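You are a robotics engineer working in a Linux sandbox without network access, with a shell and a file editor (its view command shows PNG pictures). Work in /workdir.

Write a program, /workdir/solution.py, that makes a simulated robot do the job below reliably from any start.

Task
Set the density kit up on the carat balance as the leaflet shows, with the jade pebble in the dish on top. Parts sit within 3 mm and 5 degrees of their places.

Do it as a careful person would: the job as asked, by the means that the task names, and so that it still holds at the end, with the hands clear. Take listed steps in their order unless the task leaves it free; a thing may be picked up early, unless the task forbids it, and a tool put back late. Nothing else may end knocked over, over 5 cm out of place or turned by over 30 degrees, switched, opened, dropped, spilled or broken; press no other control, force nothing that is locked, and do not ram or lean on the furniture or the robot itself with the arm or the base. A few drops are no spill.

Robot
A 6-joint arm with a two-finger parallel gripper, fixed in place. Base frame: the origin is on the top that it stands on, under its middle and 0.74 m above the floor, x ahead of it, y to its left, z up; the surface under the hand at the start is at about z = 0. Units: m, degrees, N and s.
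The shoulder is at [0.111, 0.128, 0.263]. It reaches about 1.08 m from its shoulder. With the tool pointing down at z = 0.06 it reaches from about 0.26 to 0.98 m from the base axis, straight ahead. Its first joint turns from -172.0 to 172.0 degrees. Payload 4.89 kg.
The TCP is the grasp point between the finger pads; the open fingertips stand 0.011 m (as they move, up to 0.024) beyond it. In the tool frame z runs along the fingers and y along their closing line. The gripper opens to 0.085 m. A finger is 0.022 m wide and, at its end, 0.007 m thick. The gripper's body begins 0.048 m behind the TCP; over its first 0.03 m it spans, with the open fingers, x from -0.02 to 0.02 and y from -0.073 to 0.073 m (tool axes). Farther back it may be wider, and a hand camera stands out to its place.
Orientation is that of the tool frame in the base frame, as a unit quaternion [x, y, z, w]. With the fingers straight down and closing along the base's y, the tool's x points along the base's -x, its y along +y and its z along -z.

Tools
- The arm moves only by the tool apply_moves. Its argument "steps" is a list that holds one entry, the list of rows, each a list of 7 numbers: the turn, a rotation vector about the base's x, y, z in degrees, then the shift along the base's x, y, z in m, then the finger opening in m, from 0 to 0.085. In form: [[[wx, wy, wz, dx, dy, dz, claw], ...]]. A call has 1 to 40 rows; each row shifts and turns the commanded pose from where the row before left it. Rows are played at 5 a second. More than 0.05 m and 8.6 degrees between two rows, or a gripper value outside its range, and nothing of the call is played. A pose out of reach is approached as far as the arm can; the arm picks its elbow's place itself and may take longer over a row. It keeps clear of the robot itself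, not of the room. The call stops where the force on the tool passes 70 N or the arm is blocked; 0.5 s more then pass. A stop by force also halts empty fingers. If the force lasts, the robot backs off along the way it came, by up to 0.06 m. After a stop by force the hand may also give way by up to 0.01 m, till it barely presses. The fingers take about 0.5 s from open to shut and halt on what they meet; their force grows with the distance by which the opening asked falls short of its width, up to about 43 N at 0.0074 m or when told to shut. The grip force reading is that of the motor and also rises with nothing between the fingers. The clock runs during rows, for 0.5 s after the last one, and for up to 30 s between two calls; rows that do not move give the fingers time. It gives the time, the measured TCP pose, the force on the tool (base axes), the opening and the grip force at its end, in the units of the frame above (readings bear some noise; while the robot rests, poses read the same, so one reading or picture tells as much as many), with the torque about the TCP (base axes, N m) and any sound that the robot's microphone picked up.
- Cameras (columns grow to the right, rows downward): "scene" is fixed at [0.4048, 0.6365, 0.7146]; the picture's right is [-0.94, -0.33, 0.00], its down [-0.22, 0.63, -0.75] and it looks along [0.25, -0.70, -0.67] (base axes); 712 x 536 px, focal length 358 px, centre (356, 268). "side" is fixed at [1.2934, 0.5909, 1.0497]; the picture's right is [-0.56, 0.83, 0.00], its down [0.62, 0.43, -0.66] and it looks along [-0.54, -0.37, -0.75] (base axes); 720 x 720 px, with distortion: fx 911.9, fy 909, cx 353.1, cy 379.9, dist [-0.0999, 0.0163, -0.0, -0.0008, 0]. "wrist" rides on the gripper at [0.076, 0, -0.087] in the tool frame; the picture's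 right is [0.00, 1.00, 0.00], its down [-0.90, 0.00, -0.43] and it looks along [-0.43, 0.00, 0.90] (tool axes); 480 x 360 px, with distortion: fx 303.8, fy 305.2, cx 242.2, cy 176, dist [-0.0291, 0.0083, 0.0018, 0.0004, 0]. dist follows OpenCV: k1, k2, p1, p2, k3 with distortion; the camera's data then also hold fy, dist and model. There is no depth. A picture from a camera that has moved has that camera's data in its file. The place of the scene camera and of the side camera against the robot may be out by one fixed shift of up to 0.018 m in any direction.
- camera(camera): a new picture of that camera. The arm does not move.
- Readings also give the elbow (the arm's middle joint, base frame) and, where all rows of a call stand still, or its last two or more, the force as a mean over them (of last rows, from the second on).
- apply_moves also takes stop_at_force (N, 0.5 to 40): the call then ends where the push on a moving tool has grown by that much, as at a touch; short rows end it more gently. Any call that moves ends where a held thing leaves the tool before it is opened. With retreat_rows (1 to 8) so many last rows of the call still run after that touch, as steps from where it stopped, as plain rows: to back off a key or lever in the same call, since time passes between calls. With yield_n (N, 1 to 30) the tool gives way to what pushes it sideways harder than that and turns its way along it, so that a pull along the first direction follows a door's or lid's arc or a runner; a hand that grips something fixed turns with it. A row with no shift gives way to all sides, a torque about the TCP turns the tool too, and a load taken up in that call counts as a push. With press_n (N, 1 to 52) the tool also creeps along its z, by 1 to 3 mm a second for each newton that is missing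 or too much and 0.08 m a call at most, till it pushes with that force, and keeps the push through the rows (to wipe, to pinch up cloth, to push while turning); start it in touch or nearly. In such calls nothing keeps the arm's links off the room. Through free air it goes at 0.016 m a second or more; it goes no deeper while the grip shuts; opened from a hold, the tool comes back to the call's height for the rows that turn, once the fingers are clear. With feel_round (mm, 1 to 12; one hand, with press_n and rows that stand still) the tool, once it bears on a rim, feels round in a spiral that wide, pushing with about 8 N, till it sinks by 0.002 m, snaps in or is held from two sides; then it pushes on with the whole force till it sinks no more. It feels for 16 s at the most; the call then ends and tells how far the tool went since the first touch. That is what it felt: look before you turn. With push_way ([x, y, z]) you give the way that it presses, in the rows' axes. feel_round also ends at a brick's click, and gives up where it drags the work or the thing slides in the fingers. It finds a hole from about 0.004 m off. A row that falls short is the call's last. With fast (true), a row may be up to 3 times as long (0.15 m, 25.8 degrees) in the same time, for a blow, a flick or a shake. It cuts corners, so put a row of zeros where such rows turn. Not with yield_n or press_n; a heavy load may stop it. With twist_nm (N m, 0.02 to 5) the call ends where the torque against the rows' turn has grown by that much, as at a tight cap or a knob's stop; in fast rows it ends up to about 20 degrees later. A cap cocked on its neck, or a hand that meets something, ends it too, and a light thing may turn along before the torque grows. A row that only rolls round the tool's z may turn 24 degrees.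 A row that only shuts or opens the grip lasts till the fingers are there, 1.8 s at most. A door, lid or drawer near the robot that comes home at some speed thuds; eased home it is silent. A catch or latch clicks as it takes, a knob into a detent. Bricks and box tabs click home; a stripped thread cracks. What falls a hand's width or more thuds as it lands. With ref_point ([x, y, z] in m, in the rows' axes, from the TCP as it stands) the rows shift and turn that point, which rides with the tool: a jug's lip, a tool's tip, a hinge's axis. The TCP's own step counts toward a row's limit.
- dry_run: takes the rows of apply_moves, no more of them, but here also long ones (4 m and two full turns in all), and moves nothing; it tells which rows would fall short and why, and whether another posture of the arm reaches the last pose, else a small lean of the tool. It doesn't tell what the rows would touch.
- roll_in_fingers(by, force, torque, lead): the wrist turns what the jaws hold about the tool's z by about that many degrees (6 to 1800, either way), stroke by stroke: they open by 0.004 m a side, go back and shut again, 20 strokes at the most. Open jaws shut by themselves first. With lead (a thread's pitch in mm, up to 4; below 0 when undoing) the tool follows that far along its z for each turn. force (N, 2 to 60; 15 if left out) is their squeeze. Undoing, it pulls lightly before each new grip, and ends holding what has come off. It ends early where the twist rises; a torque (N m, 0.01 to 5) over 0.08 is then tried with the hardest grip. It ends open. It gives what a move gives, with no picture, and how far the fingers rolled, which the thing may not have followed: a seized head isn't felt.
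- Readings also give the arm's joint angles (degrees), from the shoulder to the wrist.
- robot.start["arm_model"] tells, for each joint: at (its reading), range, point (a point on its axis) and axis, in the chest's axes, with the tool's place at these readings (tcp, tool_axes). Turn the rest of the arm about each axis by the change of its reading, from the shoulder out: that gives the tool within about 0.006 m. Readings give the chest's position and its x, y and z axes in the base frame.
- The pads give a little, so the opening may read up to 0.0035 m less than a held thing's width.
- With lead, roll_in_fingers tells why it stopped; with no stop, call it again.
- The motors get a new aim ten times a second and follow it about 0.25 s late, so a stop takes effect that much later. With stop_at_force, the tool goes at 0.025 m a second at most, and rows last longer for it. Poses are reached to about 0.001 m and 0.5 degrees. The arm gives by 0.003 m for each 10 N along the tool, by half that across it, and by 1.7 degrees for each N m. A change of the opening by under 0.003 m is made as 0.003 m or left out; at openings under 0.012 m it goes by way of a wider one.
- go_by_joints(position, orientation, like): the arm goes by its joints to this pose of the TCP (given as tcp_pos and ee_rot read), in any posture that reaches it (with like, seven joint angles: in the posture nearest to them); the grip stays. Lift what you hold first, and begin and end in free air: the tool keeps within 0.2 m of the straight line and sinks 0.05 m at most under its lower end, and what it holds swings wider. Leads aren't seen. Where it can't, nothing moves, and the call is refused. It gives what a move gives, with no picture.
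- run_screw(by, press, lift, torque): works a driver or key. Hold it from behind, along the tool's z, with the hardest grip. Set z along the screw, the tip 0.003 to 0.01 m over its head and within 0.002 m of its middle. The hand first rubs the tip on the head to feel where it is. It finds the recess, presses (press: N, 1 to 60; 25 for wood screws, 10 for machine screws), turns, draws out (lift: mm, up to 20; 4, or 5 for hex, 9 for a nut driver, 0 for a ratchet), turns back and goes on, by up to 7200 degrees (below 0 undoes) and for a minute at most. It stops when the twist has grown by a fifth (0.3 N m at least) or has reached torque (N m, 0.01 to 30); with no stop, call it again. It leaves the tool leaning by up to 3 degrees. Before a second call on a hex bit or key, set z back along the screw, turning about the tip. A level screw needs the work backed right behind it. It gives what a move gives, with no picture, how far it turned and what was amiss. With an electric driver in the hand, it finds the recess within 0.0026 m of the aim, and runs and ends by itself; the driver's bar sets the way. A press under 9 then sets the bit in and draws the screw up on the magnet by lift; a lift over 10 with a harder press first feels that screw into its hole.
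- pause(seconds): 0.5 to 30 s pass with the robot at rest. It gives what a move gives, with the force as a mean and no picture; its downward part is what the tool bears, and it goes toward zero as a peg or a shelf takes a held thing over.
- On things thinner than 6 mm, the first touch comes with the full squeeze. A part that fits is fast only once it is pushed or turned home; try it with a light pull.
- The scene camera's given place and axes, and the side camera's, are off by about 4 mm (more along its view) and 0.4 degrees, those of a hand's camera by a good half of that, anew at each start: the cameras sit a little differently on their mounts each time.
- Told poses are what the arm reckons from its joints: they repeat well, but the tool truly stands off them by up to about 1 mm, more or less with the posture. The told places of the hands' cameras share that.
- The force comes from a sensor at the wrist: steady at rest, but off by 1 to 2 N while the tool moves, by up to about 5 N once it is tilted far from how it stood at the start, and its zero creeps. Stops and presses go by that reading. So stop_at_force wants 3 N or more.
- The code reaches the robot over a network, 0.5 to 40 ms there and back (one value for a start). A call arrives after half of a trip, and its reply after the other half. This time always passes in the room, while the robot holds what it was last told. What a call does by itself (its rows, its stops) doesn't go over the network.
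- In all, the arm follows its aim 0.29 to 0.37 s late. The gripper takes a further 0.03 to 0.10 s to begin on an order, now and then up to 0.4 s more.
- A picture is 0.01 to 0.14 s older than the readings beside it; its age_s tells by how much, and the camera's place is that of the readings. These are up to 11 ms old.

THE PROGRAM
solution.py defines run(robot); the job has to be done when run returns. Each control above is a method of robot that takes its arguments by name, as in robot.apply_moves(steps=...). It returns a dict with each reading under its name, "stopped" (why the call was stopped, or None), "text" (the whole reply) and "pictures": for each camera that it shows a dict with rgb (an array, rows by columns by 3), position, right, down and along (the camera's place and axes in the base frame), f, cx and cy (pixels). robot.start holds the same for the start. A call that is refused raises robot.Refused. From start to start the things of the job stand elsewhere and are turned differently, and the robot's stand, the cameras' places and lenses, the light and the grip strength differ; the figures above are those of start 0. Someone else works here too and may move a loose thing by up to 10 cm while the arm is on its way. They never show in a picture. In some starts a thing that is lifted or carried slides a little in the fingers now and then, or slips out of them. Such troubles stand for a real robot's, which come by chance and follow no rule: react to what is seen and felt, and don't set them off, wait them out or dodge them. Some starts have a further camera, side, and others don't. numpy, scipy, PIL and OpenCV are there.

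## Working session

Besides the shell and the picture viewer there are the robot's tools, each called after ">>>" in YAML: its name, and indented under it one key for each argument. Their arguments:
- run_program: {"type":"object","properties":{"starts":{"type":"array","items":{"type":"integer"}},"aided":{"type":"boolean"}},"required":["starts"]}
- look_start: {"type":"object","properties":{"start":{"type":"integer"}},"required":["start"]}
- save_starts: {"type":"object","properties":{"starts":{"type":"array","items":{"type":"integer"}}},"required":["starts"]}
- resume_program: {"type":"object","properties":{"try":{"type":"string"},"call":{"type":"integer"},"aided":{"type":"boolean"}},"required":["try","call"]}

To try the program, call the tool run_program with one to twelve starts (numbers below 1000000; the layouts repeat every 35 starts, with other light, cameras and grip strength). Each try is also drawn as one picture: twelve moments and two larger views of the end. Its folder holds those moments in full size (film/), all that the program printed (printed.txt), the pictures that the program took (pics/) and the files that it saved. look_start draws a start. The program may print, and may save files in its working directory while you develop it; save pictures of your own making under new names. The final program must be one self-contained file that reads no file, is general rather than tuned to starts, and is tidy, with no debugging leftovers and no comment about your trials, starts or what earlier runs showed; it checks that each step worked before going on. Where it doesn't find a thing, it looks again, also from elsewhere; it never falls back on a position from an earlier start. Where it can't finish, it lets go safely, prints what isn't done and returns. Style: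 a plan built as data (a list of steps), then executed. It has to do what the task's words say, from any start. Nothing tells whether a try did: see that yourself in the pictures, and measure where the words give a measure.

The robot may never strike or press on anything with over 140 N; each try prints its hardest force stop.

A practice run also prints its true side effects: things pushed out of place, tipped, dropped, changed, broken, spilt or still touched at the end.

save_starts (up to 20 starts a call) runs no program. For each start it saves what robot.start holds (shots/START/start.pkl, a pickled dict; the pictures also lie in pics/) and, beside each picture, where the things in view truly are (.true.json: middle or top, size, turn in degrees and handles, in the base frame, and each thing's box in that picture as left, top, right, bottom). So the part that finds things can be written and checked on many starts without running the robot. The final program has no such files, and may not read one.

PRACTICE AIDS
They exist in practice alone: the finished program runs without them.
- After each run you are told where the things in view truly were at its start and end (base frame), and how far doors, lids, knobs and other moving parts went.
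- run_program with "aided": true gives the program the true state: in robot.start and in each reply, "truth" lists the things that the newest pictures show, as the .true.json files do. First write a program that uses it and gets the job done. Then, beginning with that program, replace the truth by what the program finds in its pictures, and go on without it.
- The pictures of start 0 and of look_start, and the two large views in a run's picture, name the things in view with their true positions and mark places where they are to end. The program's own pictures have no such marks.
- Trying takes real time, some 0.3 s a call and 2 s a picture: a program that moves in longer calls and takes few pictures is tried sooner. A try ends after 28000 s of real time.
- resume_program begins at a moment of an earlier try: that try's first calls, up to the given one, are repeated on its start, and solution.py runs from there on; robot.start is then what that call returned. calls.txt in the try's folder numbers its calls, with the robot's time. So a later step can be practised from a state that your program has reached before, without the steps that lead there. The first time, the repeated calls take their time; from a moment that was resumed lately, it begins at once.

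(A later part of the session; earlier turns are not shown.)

```bash
cd /workdir && cat src/h_find.py src/i_pick.py
```

```text
# ---------------------------------------------------------------- finding the things

SEATED = np.array([0.003, 0.003, 0.003, 2 * DEG, 2 * DEG, 3 * DEG])


def misfit(name, T, seat):
    """How far the part at T is from this seat, sideways, in height and in angle; turns that leave it alike don't count."""
    shape, error = SHAPES[name], inverse(seat) @ T
    shift = carry(error, shape.middle) - shape.middle
    turn = abs(wrap(yaw_of(error) * 2 * PI / shape.period)) * shape.period / (2 * PI) if shape.period else 0.0
    return np.hypot(*shift[:2]), abs(shift[2]), max(turn, tilt_of(error))


def slack_at(T):
    return RESTING if tilt_of(T) < 1.5 * DEG and abs(T[2, 3]) < 0.002 else LOOSE


class Finder(Rig):
    """Keeps track of where the things are. bench is the pose that the table's things are laid out from."""

    def __init__(self, robot):
        super().__init__(robot)
        self.bench, self.lost = np.eye(4), set()

    def solids(self, without=()):
        """While the tall leaflet isn't found, the strip of the table behind the balance is kept clear of."""
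        strip = BALANCE in self.places and LEAFLET not in self.places
        return super().solids(without) + [box(span(2), (-0.41, -0.14), (0, 0.27), self.bench)] * strip

    def find_balance(self):
        """Spots the balance in the fixed cameras, if need be with the arm out of their way. Returns hand-camera views of it."""
        pictures = {name: picture for name, picture in self.robot.start['pictures'].items() if name != 'wrist'}
        self.ascend(self.raised(self.tool, 0.33 - self.tool[2, 3]))
        self.unseen = [box(span(2), span(2), (0, 0.27))]
        home, tried = self.tool.copy(), []
        for attempt in range(5):
            spots = spot_balance([View(picture) for picture in pictures.values()])
            for score, T in [spot for spot in spots if all(apart(spot[1], old)[0] > 0.12 for old in tried)][:1]:
                if score > 0.33 or attempt >= 2:
                    tried.append(T)
                    views = self.look_round(carry(T, (0, 0.02, 0.05)), 0.42, 3)
                    if self.shows_balance(views, T):
                        return views
            self.travel(self.arm.drawn_in(home, 0.4 - 0.05 * (attempt % 2), 0.1 + 0.1 * (attempt % 2)))
            pictures = {name: self.robot.camera(camera=name)['pictures'][name] for name in pictures}
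        raise Unable("the balance isn't to be seen")

    def shows_balance(self, views, T):
        """Searches the views for the balance round pose T; if it is there, sets the hand camera's mount right on it."""
        shape = SHAPES[BALANCE]
        sweep = Sweep(views, flat(*T[:2, 3], 0, yaw_of(T)), span(0.28), span(0.28), 0.005)
        guesses = [guess for sector in np.arange(-45, 315, 1.5).reshape(4, -1) for guess in sweep.best(shape, 2, yaws=sector * DEG)]
        found = best_of(fit(shape, guess, views) for guess in guesses)
        if found.merit < 0.35:
            return False
        found = fit(shape, found.pose, views, reaches=(6, 6, 4, 3, 2, 1.5, 1.5), mount=self.mount)
        if found.merit < 0.5:
            self.mount[:] = self.told_mount
            return False
        self.bench = self.places[BALANCE] = found.pose
        self.room.append(box(span(2), (-1, -0.41), (0, 2), self.bench))
        return True

    def look_over_table(self, taken, spots=(-0.3, 0.3), depth=0.03, count=3):
        spots = sorted((carry(self.bench, (u, depth, 0.03)) for u in spots), key=lambda p: np.linalg.norm(p - self.tool[:3, 3]))
        return [view for spot in spots for view in self.look_round(spot, 0.42, count, taken=taken)]

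    def table_sweep(self, views):
        return Sweep(views, self.bench, span(0.6), (-0.33, 0.28), 0.005)

    def sight(self, name, sweeps, thorough=False):
        """Fits of a thing in the sweeps, the best first."""
        vague = [name, *self.lost]
        fits = search(name, sweeps, self.blockers(vague), Solids(STAND + self.things(vague, 'shell')), thorough)
        self.note('seek', name, best_of(fits))
        return fits

    def survey(self):
        """Finds every thing on the table from above, and sets the hand camera's mount right on the balance."""
        views = self.find_balance()
        self.unseen = [box(span(2), (-0.41, -0.05), (0, 0.27), self.bench), box(span(2), (-0.05, 0.3), (0, 0.16), self.bench)]
        views += self.look_over_table([])
        self.places[BALANCE] = fit(SHAPES[BALANCE], self.bench, views, reaches=(4, 3, 2, 1.5, 1.5), mount=self.mount).pose
        missing = [LEAFLET, REST, BRIDGE, HANGER, FRAME, PEBBLE, DISH, CUP]
        for depth in (0.15, -0.1, None):
            sweep = self.table_sweep(views)
            for name in missing:
                if (found := best_of(self.sight(name, [sweep]))).merit >= FOUND:
                    self.places[name] = found.pose
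            missing = [name for name in missing if name not in self.places]
            if not missing or depth is None:
                break
            views += self.look_over_table(views, (-0.35, 0, 0.35), depth, 2)
        self.unseen = []
        close = self.look_round(carry(self.bench, (0, 0, PAN_TOP)), 0.2, 4, [BALANCE])
        found = fit(SHAPES[BALANCE], self.places[BALANCE], close + views[:3], reaches=(6, 4, 3, 2, 1.5, 1.5, 1.5),
                    others=self.blockers([BALANCE]), mount=self.mount)
        self.note('calibrate', BALANCE, found)
        self.places[BALANCE] = found.pose
        self.refresh(views)

    def refresh(self, views, without=()):
        """Fits the loose things in these views anew, and marks those as lost that are no longer where they were."""
        for name, T in list(self.places.items()):
            if name in (BALANCE, *without, *self.seated):
                continue
            found = measure(name, T, views, slack_at(T), self.blockers([name]))
            if found.merit > 0.55 and found.seen > 1:
                self.places[name] = found.pose
            elif found.seen > 0.6 and found.support * min(1.0, found.tinted + 0.4) < 0.38:
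                self.note('gone', name, found)
                self.lost.add(name)

    def look_at(self, name, count=2):
        points = carry(self.places[name], SHAPES[name].marks[::5, :3])
        return self.look_round(points, 0.2 + 0.4 * np.ptp(points[:, 2]), count, [name])

    def examine(self, name):
        """Measures a thing from close by, and its neighbours with it. False if it isn't there."""
        T = self.places[name]
        views, others = self.look_at(name, 2 if slack_at(T) is RESTING else 4), self.blockers([name, *self.lost])
        found = measure(name, T, views, slack_at(T), others, reaches=(10, 6, 4, 3, 2, 1.5, 1.5))
        if found.merit < SURE and slack_at(T) is LOOSE and name != PEBBLE:
            found = best_of([found, grope(name, around(T, span(0.006), span(0.006), (-0.005, 0.002, 0.009)), views, LOOSE, others)])
        self.note('locate', name, found)
        if found.merit >= FOUND:
            self.places[name] = found.pose
            self.refresh(views, [name])
        return found.merit >= FOUND

    def sweeps_for(self, name):
        """Takes pictures round the thing's last place, then all over the table, and gives sweeps of the table and the balance."""
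        def top(views):
            return Sweep(views, self.places[BALANCE] @ flat(z=PLATE_TOP), span(0.15), span(0.15), 0.004)

        if name in self.places:
            centre = carry(self.places[name], SHAPES[name].middle) * (1, 1, 0)
            views = self.look_round(centre + 0.03 * UP, 0.38, 4, [name])
            self.refresh(views, [name])
            yield Sweep(views, shifted(self.bench, centre - self.bench[:3, 3]), span(0.26), span(0.26), 0.004), top(views)
        views = []
        for depth in (0.03, 0.15, -0.1):
            views += self.look_over_table(views, (-0.33, 0, 0.33), depth, 2)
            self.refresh(views, [name])
            yield self.table_sweep(views), top(views)

    def find_again(self, name):
        """Looks for a thing that isn't where it was, and checks what may be it from close by. False if it isn't found."""
        self.lost.discard(name)
        tried = []
        for count, sweeps in enumerate(self.sweeps_for(name), 1):
            for found in self.sight(name, sweeps, thorough=True):
                if found.merit > DOUBTFUL and len(tried) < 2 * count and all(misfit(name, found.pose, T)[0] > 0.008 for T in tried):
                    tried.append(found.pose)
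                    self.places[name] = found.pose
                    if found.merit >= FOUND if name == LEAFLET else self.examine(name):
                        return True
        self.places.pop(name, None)
        return False

    def locate(self, name):
        """Measures a part that isn't seated from close by, and finds the things again that have gone from their places."""
        if not (name in self.places and name not in self.lost and self.examine(name) or self.find_again(name)):
            raise Unable(f"the {name} isn't to be seen")
        for other in sorted(self.lost):
            self.find_again(other)

    def confirm(self, name):
        """Makes sure in a new picture that the part and its neighbours are still in their places. Returns its pose."""
        T, views = self.places[name], [self.look()]
        found = measure(name, T, views, slack_at(T) * (0.2, 0.2, 0.02, 0.1, 0.1, 0.2), self.blockers([name]))
        self.note('hover', name, found)
        if found.seen > 0.15 and (found.support < 0.42 or misfit(name, found.pose, T)[0] > 0.004):
            self.lost.add(name)
        self.refresh(views, [name])
        if self.lost:
            raise Trouble(f"the {' and the '.join(sorted(self.lost))} can't be seen in the same place any more")
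        return T if name == PEBBLE else found.pose

    def on_seat(self, step, T):
        sideways, height, angle = misfit(step.part, T, self.places[step.onto] @ flat(z=step.height))
        if step.part == PEBBLE:
            return sideways < 0.012 and height < 0.005
        return sideways < 0.0026 and height < 0.0025 and angle < 4 * DEG

    def is_seated(self, step, views):
        """Whether the views show the part on its seat; None if they show too little of it."""
        name = step.part
        found = measure(name, self.places[name], views, SEATED, self.blockers([name]))
        self.note('seated', name, found, (misfit(name, found.pose, self.places[step.onto] @ flat(z=step.height)) / np.array([MM, MM, DEG])).round(1))
        if dataclasses.replace(found, tinted=1.0).merit < FOUND:
            return None if found.seen < 0.3 else False
        self.places[name] = found.pose
        return self.on_seat(step, found.pose)


# ---------------------------------------------------------------- choosing a grip

DEAD_END = 100.0


@dataclass
class Move:
    """A grip, and the pose to take the part to."""
    cost: float
    grip: Grip
    target: np.ndarray
    to_seat: bool = False


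def backed(tool):
    """The tool pose drawn back along the fingers."""
    return tool @ pose((0, 0, -0.04))


def way_in(name, T, tool):
    """Tool poses from above the part at T down to this one; the last stretch runs along the fingers."""
    back = backed(tool)
    top = shifted(back, UP * max(heights(SHAPES[name].balls, T)[1] + 0.04 - back[2, 3], 0.005))
    return line(top, back) + line(back, tool)[1:]


def lean_cost(grip, T):
    """What the tool's lean speaks against this grip on a part at T; inf if it is too much or the table is in the way."""
    tool = T @ grip.pose
    lean = np.arccos(np.clip(-tool[2, 2], -1, 1))
    if lean > 66 * DEG or abs(tool[2, 1]) > 0.65 or heights(grip.hand, tool)[0] < 0.001:
        return np.inf
    return (lean / (25 * DEG)) ** 2 + 20 * tool[2, 1] ** 2


def grips_for(step, T):
    """The grips that the part at T and the table leave room for, with the tool's lean counted in their cost."""
    grips = [dataclasses.replace(grip, cost=grip.cost + lean_cost(grip, T)) for grip in grips_on(step, T)]
    return [grip for grip in grips if np.isfinite(grip.cost)
            and SHAPES[step.part].gap(moved_balls(hand_balls(grip.width + 0.004), grip.pose)) > -0.0015]


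def free_twist(name, grip):
    """How a part is turned on its target: a round one till the jaws close along x, the pebble till the tool is upright."""
    if name == PEBBLE:
        return pose(SHAPES[name].middle, rotvec(TOOL_DOWN @ inverse(grip.pose))) @ pose(-SHAPES[name].middle)
    return flat(yaw=0 if SHAPES[name].period else -np.arctan2(grip.pose[1, 1], grip.pose[0, 1]))


def stopovers(name, T):
    """The ways to lay the part down that bring it nearer to upright than it is at T, the nearest first."""
    shape = SHAPES[name]
    return sorted((lie for lie in shape.lies + shape.tips if tilt_of(lie) < tilt_of(T) - 15 * DEG), key=tilt_of)


def as_it_lies(name, T):
    """The way to lay the part down that is nearest to how it is at T."""
    shape = SHAPES[name]
    same = [lie for lie in shape.lies if abs(tilt_of(lie) - tilt_of(T)) < 15 * DEG
            and (not shape.period or np.abs(lie[2, :3]) @ np.abs(T[2, :3]) > np.cos(15 * DEG))]
    return same[0] if same else shape.laid(T if shape.period else pose(turn=(tilt_of(T), 0, 0)))


class Picker(Finder):
    """Chooses grips and places that leave room for the hand and the arm."""

    def rise(self, name, T):
        """How far the part at T has to go up to be above the things near it."""
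        near = np.vstack([moved_balls(SHAPES[other].balls, P) for other, P in self.places.items() if other not in (name, LEAFLET)])
        near = near[np.linalg.norm(near[:, :2] - carry(T, SHAPES[name].middle)[:2], axis=1) < 0.16]
        return max((near[:, 2] + near[:, 3]).max(initial=0) + 0.02 - heights(SHAPES[name].balls, T)[0], 0.03)

    def room_cost(self, name, T, grip, solids):
        """What speaks against this grip on the part at T, on the way in and straight up with it; inf if it can't be had."""
        tool = T @ grip.pose
        way, rise = way_in(name, T, tool)[::-2], UP * self.rise(name, T)
        poses = way + line(tool, shifted(tool, rise), 0.015) + line(way[-1], shifted(backed(tool), 0.5 * rise), 0.015)
        joints, fine, links, _ = self.arm.solve(np.array(poses))
        if not fine.all() or heights(links[0], np.eye(4))[0] < 0.015:
            return np.inf
        hand = np.vstack([moved_balls(hand_balls(grip.opening), inverse(T) @ step) for step in way])
        if SHAPES[name].gap(hand) < 0.0015 or (gap := self.arm.clearance(poses, grip.hand, solids).min()) < 0.0015:
            return np.inf
        stretch = max(0.0, 1 - joints[:, 2].min() / (35 * DEG))
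        roll = max(0.0, np.abs(joints[:, 5]).max() / PI - 0.8)
        return 1.5 * max(0.0, 1 - gap / 0.015) + 2 * stretch + roll

    def choose(self, name, T, grips, targets):
        """The best move by one of the grips that takes the part from T to one of the targets; else None."""
        options = []
        for grip in grips:
            twist = free_twist(name, grip)
            ends = [(cost, target @ twist) for target in targets if np.isfinite(cost := lean_cost(grip, target @ twist))]
            if ends:
                rolls = self.arm.solve(np.array([T] + [end for _, end in ends]) @ grip.pose)[0][:, 5]
                options += [Move(grip.cost + cost + 0.1 * abs(roll - rolls[0]), grip, end) for (cost, end), roll in zip(ends, rolls[1:])]
        solids, best, known = Solids(self.solids([name])), Move(np.inf, None, None), {}
        for move in sorted(options, key=lambda move: move.cost):
            if move.cost > best.cost - 0.1:
                break
            if move.grip.room_cost is None:
                move.grip.room_cost = self.room_cost(name, T, move.grip, solids)
            move.cost += move.grip.room_cost
            if move.cost < best.cost - 0.1:
                key = (*np.round(move.target @ move.grip.pose, 4).flat, move.grip.opening)
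                if key not in known:
                    known[key] = self.room_cost(name, move.target, move.grip, solids)
                move.cost += known[key]
                best = min(best, move, key=lambda move: move.cost)
        return best if best.grip else None

    def seats(self, step):
        """The poses in which the part may be let go over its seat."""
        turns = np.arange(0, 2 * PI - 1e-6, SHAPES[step.part].period or 15 * DEG)
        return [self.places[step.onto] @ flat(z=step.height + step.drop, yaw=turn) for turn in turns]

    def free_spots(self, name, near, lie):
        """Spots clear of the rest, in easy reach and near this point: for each the poses of a part that lies as given."""
        grid = np.array([(u, v, 0.02) for u in np.arange(-0.42, 0.43, 0.03) for v in np.arange(-0.12, 0.16, 0.03)])
        grid = carry(self.bench, grid)
        plate, half, _ = STAND[0]
        room = Solids([(plate, half + 0.1 * UP, False)] + self.things([name])).distance(grid)
        strain = np.maximum(np.abs(np.linalg.norm(grid[:, :2], axis=1) - 0.57) - 0.2, 0)
        worth = np.minimum(room, 0.11) - 0.05 * np.linalg.norm((grid - near)[:, :2], axis=1) - 0.3 * strain
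        need = np.linalg.norm(carry(lie, SHAPES[name].edges[:, :3])[:, :2], axis=1).max() + 0.015
        spots = []
        for index in np.argsort(-worth):
            if room[index] > max(need, 0.06) and len(spots) < 5 and all(np.linalg.norm(grid[index] - s) > 0.08 for s in spots):
                spots.append(grid[index])
        lies = [lie] if tilt_of(lie) < 0.01 else [lie, SHAPES[name].laid(lie @ flat(yaw=PI))]
        return [[flat(*spot[:2], 0, turn) @ one for one in lies for turn in np.arange(12) * PI / 6] for spot in spots]

    def next_move(self, step, T, ahead=True, may_seat=True):
        """The move for the part at T: to its seat, else to a stop on the table; None if no grip serves.

        A stop is chosen, looking one move ahead, so that the part can be brought on from there.
        """
        name, grips = step.part, grips_for(step, T)
        move = may_seat and self.choose(name, T, grips, self.seats(step))
        if move:
            return dataclasses.replace(move, to_seat=True)
        for lie in stopovers(name, T) + [as_it_lies(name, T)] * ahead:
            moves = []
            for poses in self.free_spots(name, T[:3, 3], lie):
                if not ahead and (move := self.choose(name, T, grips, poses)):
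                    return move
                for alike in [poses[turn::12] for turn in range(12)] * ahead:
                    if move := self.choose(name, T, grips, alike):
                        onward = self.next_move(step, move.target, ahead=False)
                        moves.append(dataclasses.replace(move, cost=move.cost + (onward.cost if onward else DEAD_END)))
                if any(move.cost < DEAD_END for move in moves):
                    break
            if moves:
                return min(moves, key=lambda move: move.cost)
        return None
```

```bash
cd /workdir && cat src/j_job.py src/x_debug.py src/x_drop.py t_way.py t_pick.py
```

```text
# ---------------------------------------------------------------- doing the job

AS_GRIPPED = np.array([1.5 * MM, 1.0 * MM, 0.1 * MM, 0.2 * DEG, 0.2 * DEG, 0.25 * DEG])
SAGGING = np.array([1.5 * MM, 0.5 * MM, 0.7 * MM, 0.2 * DEG, 1.0 * DEG, 0.15 * DEG])
SLID = np.array([0.004, 0.001, 0.004, 1.0 * DEG, 5 * DEG, 1.5 * DEG])
BEARER = np.array([MM, MM, 0.1 * MM, 0.03 * DEG, 0.03 * DEG, 0.3 * DEG])


def squared_up(before, planned):
    """A part's pose in the tool frame once the pads have centred it and turned its faces flat against them."""
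    off = before @ inverse(planned)
    return pose(off[:3, 3] * (1, 0, 1), rotvec(off) * (0, 1, 0)) @ planned


def next_nudge(misses):
    """The sideways offset from the measured seat that is likeliest to go in.

    misses are the offsets, with their heights, at which the part met a rim. Rims are bevelled: deeper means nearer.
    """
    grid = np.stack(np.meshgrid(*[np.linspace(-3, 3, 31) * MM] * 2), -1)
    belief = np.exp(-0.5 * (grid ** 2).sum(2) / (1.1 * MM) ** 2)
    if misses:
        distance = np.linalg.norm(grid[:, :, None] - np.array(misses)[:, :2], axis=3)
        unexplained = np.array(misses)[:, 2] - np.minimum(distance, 0.0025)
        belief *= (1 - 0.75 * np.exp(-(distance / (1.1 * MM)) ** 4)).prod(2)
        belief *= np.exp(-0.5 * len(misses) * unexplained.var(2) / (0.8 * MM) ** 2)
    return np.r_[grid.reshape(-1, 2)[np.argmax(ndimage.gaussian_filter(belief, 3))], 0]


class Job(Picker):
    """Moves the parts one by one."""

    def __init__(self, robot):
        super().__init__(robot)
        self.grasp, self.taken_from, self.held_width, self.anchor = None, np.eye(4), 0.0, np.eye(4)
        self.fallen = set()

    # ---- taking

    def take(self, step, grip):
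        """Grips the part and lifts it clear of its neighbours."""
        name, T = step.part, self.places[step.part]
        way, rise = way_in(name, T, T @ grip.pose), self.rise(name, T)
        self.grip(grip.opening)
        self.go(self.overhead(way[0], rise - (way[0] - way[-1])[2, 3]))
        self.confirm(name)
        self.move(way[0], CARRY)
        T = self.confirm(name)
        way = way_in(name, T, T @ grip.pose)
        self.settle(way[0], tries=1)
        if not self.play(timed(way, NEAR), stop_at_force=5):
            raise Trouble(f'the fingers met something on their way down to the {name}')
        self.settle(T @ grip.pose, tries=2)
        self.grip(grip.width - step.squeeze)
        self.note('gripped', name, None)
        if not -0.006 < self.width - grip.width < 0.006 or self.width < self.claw + 0.0008:
            self.grip(grip.opening)
            raise Trouble(f"the jaws didn't close on the {name}")
        self.held, self.grasp, self.held_width, self.taken_from = name, grip, self.width, self.places.pop(name)
        self.in_hand = self.anchor = squared_up(inverse(self.tool) @ T, inverse(grip.pose))
        start = self.tool.copy()
        self.move(shifted(start, UP * 0.015), NEAR / 2)
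        self.ascend(self.overhead(start, rise))
        self.check_hand()

    def holding(self):
        return self.width > max(self.held_width - 0.004, self.claw + 0.0008)

    def check_hand(self):
        """Makes sure that the part is still in the fingers, and measures how it sits there. Returns the view."""
        if not self.holding():
            raise Trouble(f'the {self.held} is no longer in the fingers')
        view = self.look()
        if self.held != PEBBLE:
            self.measure_in_hand(view)
        return view

    def measure_in_hand(self, view):
        """The anchor is how the part was gripped. It moves only where the picture clearly shows that the part has slid.

        The bridge is held by one end and sags a little.
        """
        name, near = self.held, copy.copy(view)
        near.tool = np.eye(4)
        others = Solids(placed(self.things(kind='blockers'), inverse(view.tool)))
        sags, slack = ((0, 0.8 * DEG, -0.8 * DEG), SAGGING) if name == BRIDGE else ((0,), AS_GRIPPED)
        found = best_of(measure(name, pose(turn=(0, sag, 0)) @ self.anchor, [near], slack, others) for sag in sags)
        self.note('in hand', name, found)
        if found.support < 0.76:
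            slides = np.arange(-0.012, 0.0121, 0.004)
            slid = grope(name, around(self.anchor, slides, (0,), slides + 0.002, np.arange(-12, 13, 6) * DEG), [near], SLID, others)
            self.note('in hand?', name, slid)
            if slid.support > max(found.support + 0.12, 0.52) and slid.merit > found.merit:
                found, self.anchor = slid, slid.pose
                self.note('event', name, 'slid')
        if found.support > 0.4:
            self.in_hand = found.pose

    # ---- putting

    def bring(self, place):
        """Moves the held part straight to this pose, if the hand has room there."""
        goal = place @ inverse(self.in_hand)
        if self.arm.clearance(line(self.tool, goal), self.grasp.hand, Solids([TABLE] + self.solids())).min() < -0.002:
            raise Trouble(f'the {self.held} has slid so far that the hand has no room')
        self.move(goal, stop_at_force=8)

    def lower(self, place, force=4):
        """Lowers the held part straight down to the height of this pose. False if it touches before."""
        down = place[2, 3] - (self.tool @ self.in_hand)[2, 3]
        return self.play(timed(line(self.tool, shifted(self.tool, UP * down)), CREEP), stop_at_force=force)

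    def aim_at(self, step, target):
        """The target, after the held part and the thing that is to bear it have been measured in one picture."""
        view, T = self.check_hand(), self.places[step.onto]
        found = fit(SHAPES[step.onto], T, [view], BEARER, (4, 3, 2, 1.5, 1.5), self.blockers([step.onto]))
        self.note('target', step.onto, found)
        if found.seen > 0.25 and found.support < 0.3:
            raise Trouble(f"the {step.onto} can't be seen in the same place any more")
        return found.pose @ inverse(T) @ target if found.seen > 0.1 and found.support > 0.45 else target

    def seat(self, step, target):
        """Lowers the held part onto its seat and lets go; where it meets a rim, tries a little to the side."""
        name, rise, misses = step.part, self.rise(step.part, target), []
        clear, joint = step.entry + 0.003, (0, 0, step.meets)
        self.go(shifted(target, UP * rise) @ inverse(self.in_hand))
        self.aim_at(step, target)
        self.bring(shifted(target, UP * min(rise, step.entry + 0.015)))
        self.check_hand()
        while len(misses) < 10:
            self.bring(shifted(target, UP * clear))
            aim = self.aim_at(step, target)
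            self.settle(shifted(aim, next_nudge(misses) + UP * clear) @ inverse(self.in_hand), carry(self.in_hand, joint))
            self.note('aligned', name, aim)
            for force in (4, 6, 6):
                before = self.tool[2, 3]
                home = self.lower(aim, force)
                self.note('lowered', name, aim)
                height = misfit(name, self.tool @ self.in_hand, aim)[1]
                if home or height < 0.0015 or before - self.tool[2, 3] < 0.0007:
                    break
            self.check_hand()
            sideways, height, angle = misfit(name, self.tool @ self.in_hand, aim)
            if sideways < 0.003 and height < max(0.002, 0.5 * step.entry) and angle < 4 * DEG:
                return self.release(shifted(aim, -UP * step.drop))
            self.note('event', name, f'not in: {sideways:.4f} {height:.4f} {angle / DEG:.1f}')
            misses.append(carry(self.tool @ self.in_hand, joint) - carry(aim, joint))
            self.move(shifted(self.tool, UP * (clear + 0.001 - min(height, step.entry))), NEAR / 2)
        raise Trouble(f"the {name} doesn't go onto its seat")

    def set_down(self, place):
        """Lays the held part on the table and lets go."""
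        self.go(self.overhead(place @ inverse(self.in_hand), self.rise(self.held, place)))
        self.check_hand()
        self.bring(shifted(place, UP * 0.012))
        self.check_hand()
        self.settle(shifted(place, UP * 0.008) @ inverse(self.in_hand), tries=2)
        self.lower(shifted(place, UP * -0.002))
        self.release(place)

    def release(self, T):
        name, self.held = self.held, None
        self.places[name] = T
        self.grip(self.grasp.opening)
        way = way_in(name, T, self.tool)
        self.move(backed(self.tool), NEAR * 0.7)
        self.ascend(self.raised(self.tool, (way[0] - self.tool)[2, 3] + 0.01))
        self.grip(OPEN)

    # ---- with an empty hand

    def reach_for(self, poses, opening, without):
        """Brings the tool, with the jaws at this opening, to 2 cm behind the one of the poses that suits the arm best."""
        solids, roll = Solids([TABLE] + self.solids([without])), self.arm.solve(self.tool[None])[0][0, 5]
        costs = []
        for T in poses:
            gap = self.arm.clearance(line(T, backed(T)) + line(backed(T), self.overhead(backed(T))), hand_balls(opening), solids).min()
            costs.append(np.inf if gap < 0.001 else 5 * (1 + T[2, 2]) + 0.1 * abs(self.arm.solve(T[None])[0][0, 5] - roll))
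        if not np.isfinite(min(costs)):
            raise Unable(f'there is no room to touch the {without}')
        T = poses[np.argmin(costs)]
        self.go(self.overhead(backed(T)))
        self.grip(opening)
        self.confirm(without)
        self.move(backed(T), CARRY)
        self.move(between(T, backed(T), 0.5), stop_at_force=5)
        return T

    def feel_cup(self):
        """The two ends of the clear cup look alike, so the shut fingers feel whether its upper end is the open one."""
        shape, T = SHAPES[CUP], self.places[CUP]
        turned = T @ pose(2 * shape.middle, (PI, 0, 0))
        upright, upside_down = (T, turned) if T[2, 2] > 0 else (turned, T)
        inside = carry(upright, (0, 0, 0.063))
        poses = [tool_pose(inside, yaw, pitch) @ pose((0, 0, -fingertip(0)))
                 for yaw in np.arange(12) * 30 * DEG for pitch in (0, 20 * DEG, -20 * DEG)]
        goal = self.reach_for(poses, 0.0, CUP)
        is_open = self.play(timed(line(self.tool, goal), 2 * CREEP), stop_at_force=4)
        self.note('event', CUP, f'felt open={is_open} {apart(self.tool, goal)[0]:.4f}')
        self.places[CUP] = upright if is_open else upside_down
        self.move(backed(goal))
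        if is_open:
            self.fallen.discard(CUP)

    def centre_pebble(self):
        """The fingers don't fit into the dish. One of them passes just above its rim and pushes the pebble to the middle."""
        dish, T, opening = self.places[DISH], self.places[PEBBLE], 0.05
        offset = (T - dish)[:3, 3] * (1, 1, 0)
        heading = np.arctan2(offset[1], offset[0])
        radius = np.hypot(*(PEBBLE_RADII * (np.cos(heading - yaw_of(T)), np.sin(heading - yaw_of(T)))))
        end = np.r_[dish[:2, 3], heights(SHAPES[DISH].balls, dish)[1] + 0.0018 + fingertip(opening)]
        end += unit(offset) * (radius - opening / 2)
        start = self.reach_for([tool_pose(end + offset + 0.005 * unit(offset), heading + s * PI / 2) for s in SIDES], opening, PEBBLE)
        self.settle(shifted(start, UP * 0.005), tries=2)
        self.move(start, 2 * CREEP, stop_at_force=3)
        self.move(shifted(start, end - start[:3, 3]), CREEP, stop_at_force=3)
        self.move(shifted(self.tool, 0.003 * unit(offset)), 2 * CREEP)
        self.move(backed(self.tool))

    # ---- after a trouble

    def withdraw(self):
        """Takes the tool up till the hand is above all that stands near it, and opens it if it is empty."""
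        ends, solids = (backed(self.tool), shifted(self.tool, UP * 0.04)), Solids(self.solids())
        back, up = (self.arm.clearance(line(self.tool, B)[1:], self.balls(), solids).min() for B in ends)
        if not self.held and back > up + MM and up < 0.01:
            self.move(ends[0])
        near = [heights(SHAPES[name].balls, T)[1] for name, T in self.places.items()
                if name != LEAFLET and np.linalg.norm((T - self.tool)[:2, 3]) < 0.2]
        self.ascend(self.overhead(self.tool, max(near, default=0) + 0.04 - heights(self.balls(), self.tool)[0]))
        if not self.held:
            self.grip(OPEN)

    def free_hand(self):
        """Gets the hand clear, and sets down what it still holds."""
        self.play([], rest=4)
        if self.held and not self.holding():
            self.note('event', self.held, f'slipped {(self.tool @ self.in_hand)[:3, 3].round(3)}')
            self.places[self.held] = flat(*carry(self.tool @ self.in_hand, SHAPES[self.held].middle)[:2])
            self.lost.add(self.held)
            self.fallen.add(self.held)
            self.held = None
        self.withdraw()
        if self.held:
            self.check_hand()
            name, T = self.held, self.tool @ self.in_hand
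            grips = [Grip(inverse(self.in_hand), self.grasp.width, self.grasp.opening, 0.0, 0.0)]
            for lie in [*stopovers(name, self.taken_from), as_it_lies(name, self.taken_from), as_it_lies(name, T)]:
                move = self.choose(name, T, grips, sum(self.free_spots(name, self.taken_from[:3, 3], lie), []))
                if move:
                    return self.set_down(move.target)
            raise Unable(f'there is no room to set the {name} down')

    def let_go(self):
        """Ends with an empty hand that is clear of everything."""
        for _ in range(3):
            with contextlib.suppress(Trouble, Unable, self.robot.Refused):
                return self.free_hand()
        with contextlib.suppress(Trouble, self.robot.Refused):
            if self.held:
                self.play(timed(line(self.tool, shifted(self.tool, -UP * heights(self.balls(), self.tool)[0])), NEAR), stop_at_force=4)
                self.release(self.tool @ self.in_hand)

    # ---- the steps

    def move_part(self, step):
        """Takes the part to its seat (True); if no grip serves for that, to a free spot from where one may (False)."""
        name = step.part
        self.locate(name)
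        if name == CUP and name in self.fallen and abs(self.places[CUP][2, 2]) > 0.9:
            self.feel_cup()
        if self.on_seat(step, self.places[name]):
            return True
        move = self.next_move(step, self.places[name], may_seat=name != CUP or name not in self.fallen)
        if move is None:
            raise Unable(f'there is no room to grip the {name}')
        self.note('chosen' if move.to_seat else 'event', name, move.grip, '' if move.to_seat else f'regrasp {tilt_of(move.target) / DEG:.0f}')
        self.take(step, move.grip)
        if move.to_seat:
            self.seat(step, move.target)
        else:
            self.set_down(move.target)
        return move.to_seat

    def review(self, plan):
        """Looks at the parts seated so far from the top down, and strikes off those that aren't on their seats."""
        while self.seated:
            step = plan[len(self.seated) - 1]
            if self.is_seated(step, self.look_at(step.part, 3)) is not False:
                return
            self.note('event', step.part, 'not seated')
            self.seated.pop()

    def is_off_centre(self):
        return np.linalg.norm((self.places[PEBBLE] - self.places[DISH])[:2, 3]) > 0.0022

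    def carry_out(self, plan):
        tries, troubled = collections.Counter(), False
        while troubled or len(self.seated) < len(plan) or (self.is_off_centre() and tries[PEBBLE] < 6):
            step = plan[min(len(self.seated), len(plan) - 1)]
            tries[step.part] += 1
            if tries[step.part] > 12:
                raise Unable(f"the {step.part} doesn't get onto its seat")
            try:
                if troubled:
                    self.free_hand()
                    self.review(plan)
                    troubled = False
                elif PEBBLE in self.seated:
                    self.centre_pebble()
                    self.review(plan)
                elif self.move_part(step):
                    self.seated.append(step.part)
                    self.review(plan)
            except Trouble as trouble:
                print(f'{trouble}; trying again')
                self.note('trouble', step.part, '')
                troubled = True

    def inspect(self, plan):
        """The steps that a last look from all round doesn't show as done."""
        views = self.look_round(carry(self.places[BALANCE], (0, 0, 0.13)), 0.3, 4, self.seated)
        return [step for step in plan if self.is_seated(step, views) is False]


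def run(robot):
    job = Job(robot)
    try:
        job.survey()
        job.carry_out(PLAN)
        undone = job.inspect(PLAN)
    except (Trouble, Unable, robot.Refused) as reason:
        print(f'Stopped: {reason}.')
        undone = PLAN[len(job.seated):]
    job.let_go()
    for step in undone:
        print(f'Not done: put {step.words}.')
    if not undone:
        print('The density kit is set up, with the pebble in the dish.')


import pickle, traceback, time
np.set_printoptions(suppress=True, linewidth=170)
LOG = []
_look = Rig.look
def look(self):
    v = _look(self)
    LOG.append(('view', {k: x for k, x in vars(v).items() if k != 'light'}, self.mount.copy(), dict(self.places), self.held, self.in_hand.copy(), self.width))
    return v
Rig.look = look
def short(T): return f'{(T[:3,3]*1000).round(1)} y{yaw_of(T)/DEG:.1f} t{tilt_of(T)/DEG:.1f}'
def diff(A, B): return f'd{((A[:3,3]-B[:3,3])*1000).round(1)} r{(rotvec(A[:3,:3]@B[:3,:3].T)/DEG).round(1)}'
CALLS = [0]
def note(self, what, name, x, *more):
    if what == 'reply':
        self.reply = x; CALLS[0] += 1
        n = sum(e[0] == 'view' for e in LOG)
        open('moves.txt', 'a').write(f"{CALLS[0]+n} n{len(name)} d{(name[:,3:6].sum(0)*1000).round(1)} r{name[:,:3].sum(0).round(1)} c{name[-1,6]:.4f} -> {(self.tool[:3,3]*1000).round(1)} w{x['gripper_width']} F{x['force']} {str(x['stopped'])[:40]}\n")
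        return
    n = sum(e[0] == 'view' for e in LOG)
    t = f'[{n-1}|{CALLS[0]+n}] {what} {name} '
    if isinstance(x, Fit):
        ref = self.anchor if what[:7] == 'in hand' else self.places.get(name)
        t += f's{x.support:.2f} n{x.seen:.1f} c{x.tinted:.1f} ' + (diff(x.pose, ref) if ref is not None and what not in ('seek','seated') else short(x.pose))
    elif isinstance(x, Grip):
        T = self.places[name] @ x.pose
        t += f'at {(x.pose[:3,3]*1000).round()} w{x.width} o{x.opening:.3f} lean {np.arccos(-T[2,2])/DEG:.0f} cost {x.cost:.1f}'
    elif what in ('aligned', 'lowered'):
        t += diff(self.tool @ self.in_hand, x) + f" F{self.reply.get('mean force', self.reply['force'])} {str(self.reply['stopped'])[:18]}"
    elif x is None:
        t += f"w{self.width} claw{self.claw:.4f} f{self.reply['gripper_force']} F{self.reply['force']}"
    else: t += str(x)
    if what == 'calibrate':
        X = inverse(MOUNT) @ self.mount; t += f' mount {(X[:3,3]*1000).round(1)} {(rotvec(X)/DEG).round(2)}'
    t += ' '.join(['', *map(str, more)])
    LOG.append(('note', t, x.pose if isinstance(x, (Fit, Grip)) else x))
    open('notes.txt', 'a').write(t + '\n')
    if what in ('gone', 'event') and 'slid' not in t: print(t[:90])
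Rig.note = note
_run = run
def run(robot):
    try: _run(robot)
    except Exception: print(traceback.format_exc()[-600:])
    pickle.dump(dict(log=LOG, start={k: v for k, v in robot.start.items() if k != 'pictures'}), open('log.pkl', 'wb'))


# development only: lets each listed part go once in mid-carry, to practise the recovery
import random
DROPS = {FRAME: 1, BRIDGE: 1, CUP: 1, HANGER: 1, DISH: 1, PEBBLE: 1}
_follow = Rig.follow
def follow(self, path, speed, **options):
    if self.held and speed == CARRY and DROPS.get(self.held):
        DROPS[self.held] -= 1
        rows = timed(path, speed)
        k = random.randint(1, max(1, int(len(rows) * 0.9)))
        self.play(rows[:k], rest=0)
        claw, self.claw = self.claw, min(self.width + 0.014, OPEN)
        self.play(rows[k:k + 2], rest=2)
        self.grip(claw)
        raise Trouble('dropped')
    return _follow(self, path, speed, **options)
Rig.follow = follow
from t_pick import *
import re
def state(run,view,tool=None):
    V,d=load_log(run); j=Job(Fake(int(run.split('start')[1])%35)); j.arm=Arm(d['start']); v=V[view]
    j.places=dict(v.places); j.bench=j.places[BALANCE]; j.room.append(box(span(2),(-1,-.41),(0,2),j.bench)); j.mount[:]=v.mount
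    j.tool=v.tool.copy(); j.held=v.held; j.in_hand=v.in_hand; j.width=v.width
    return j,V,d
if __name__=='__main__':
    j,V,d=state('028_start25',33); j.places[BRIDGE]=j.tool@j.in_hand; j.held=None; j.width=OPEN; j.seated=[FRAME,BRIDGE]
    for h in (0.05,0.08,0.1,.15):
        T=shifted(j.tool,UP*h); q,f,l,s=j.arm.solve(T[None]); print(h,(q/DEG).round(),f,j.arm.clearance([T],j.balls(),j.obstacles()),(j.arm.limits/DEG).round()[[0,3,5]].tolist())
from dev import *
class Fake:
    def __init__(s,k): s.start=pickle.load(open(f'shots/{k}/start.pkl','rb'))
def plan(j,step,n=4):
    t0=time.time(); name=step.part; T=j.places[name]; o=f'{name} tilt {tilt_of(T)/DEG:.0f}'
    for _ in range(n):
        m=j.next_move(step,T)
        if m is None: o+=' NONE'; break
        g,P,seat=m.grip,m.target,m.to_seat
        o+=f' |w{g.width} z{g.pose[2,3]:.3f} lean {np.arccos(-(T@g.pose)[2,2])/DEG:.0f}>{np.arccos(-(P@g.pose)[2,2])/DEG:.0f} '+('seat' if seat else f't{tilt_of(P)/DEG:.0f} {P[:2,3].round(2)}')
        if seat: break
        T=P
        if any(abs(tilt_of(P)-tilt_of(t))<.01 for t in SHAPES[name].tips): T=flat(*P[:2,3])
    print(o,f'{time.time()-t0:.1f}s',flush=True)
if __name__=='__main__':
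    V,d=load_log('014_start13'); j=Job(Fake(13)); j.places=dict(V[62].places); j.bench=j.places[BALANCE]; j.seated=[FRAME,BRIDGE,CUP]
    plan(j,PLAN[3])
    V,d=load_log('014_start1'); j=Job(Fake(1)); base=dict(V[74].places); j.bench=base[BALANCE]; j.places=base; j.seated=[s.part for s in PLAN[:5]]
    plan(j,PLAN[5])
    for k,step in enumerate(PLAN):
        for lie in SHAPES[step.part].lies:
            for yaw in (0.3,1.9):
                j.places={n:T for n,T in base.items() if n in (BALANCE,LEAFLET,REST,*[s.part for s in PLAN[:k]])}
                j.seated=[s.part for s in PLAN[:k]]
                j.places[step.part]=flat(.38,.08,0,yaw)@lie
                plan(j,step)
```

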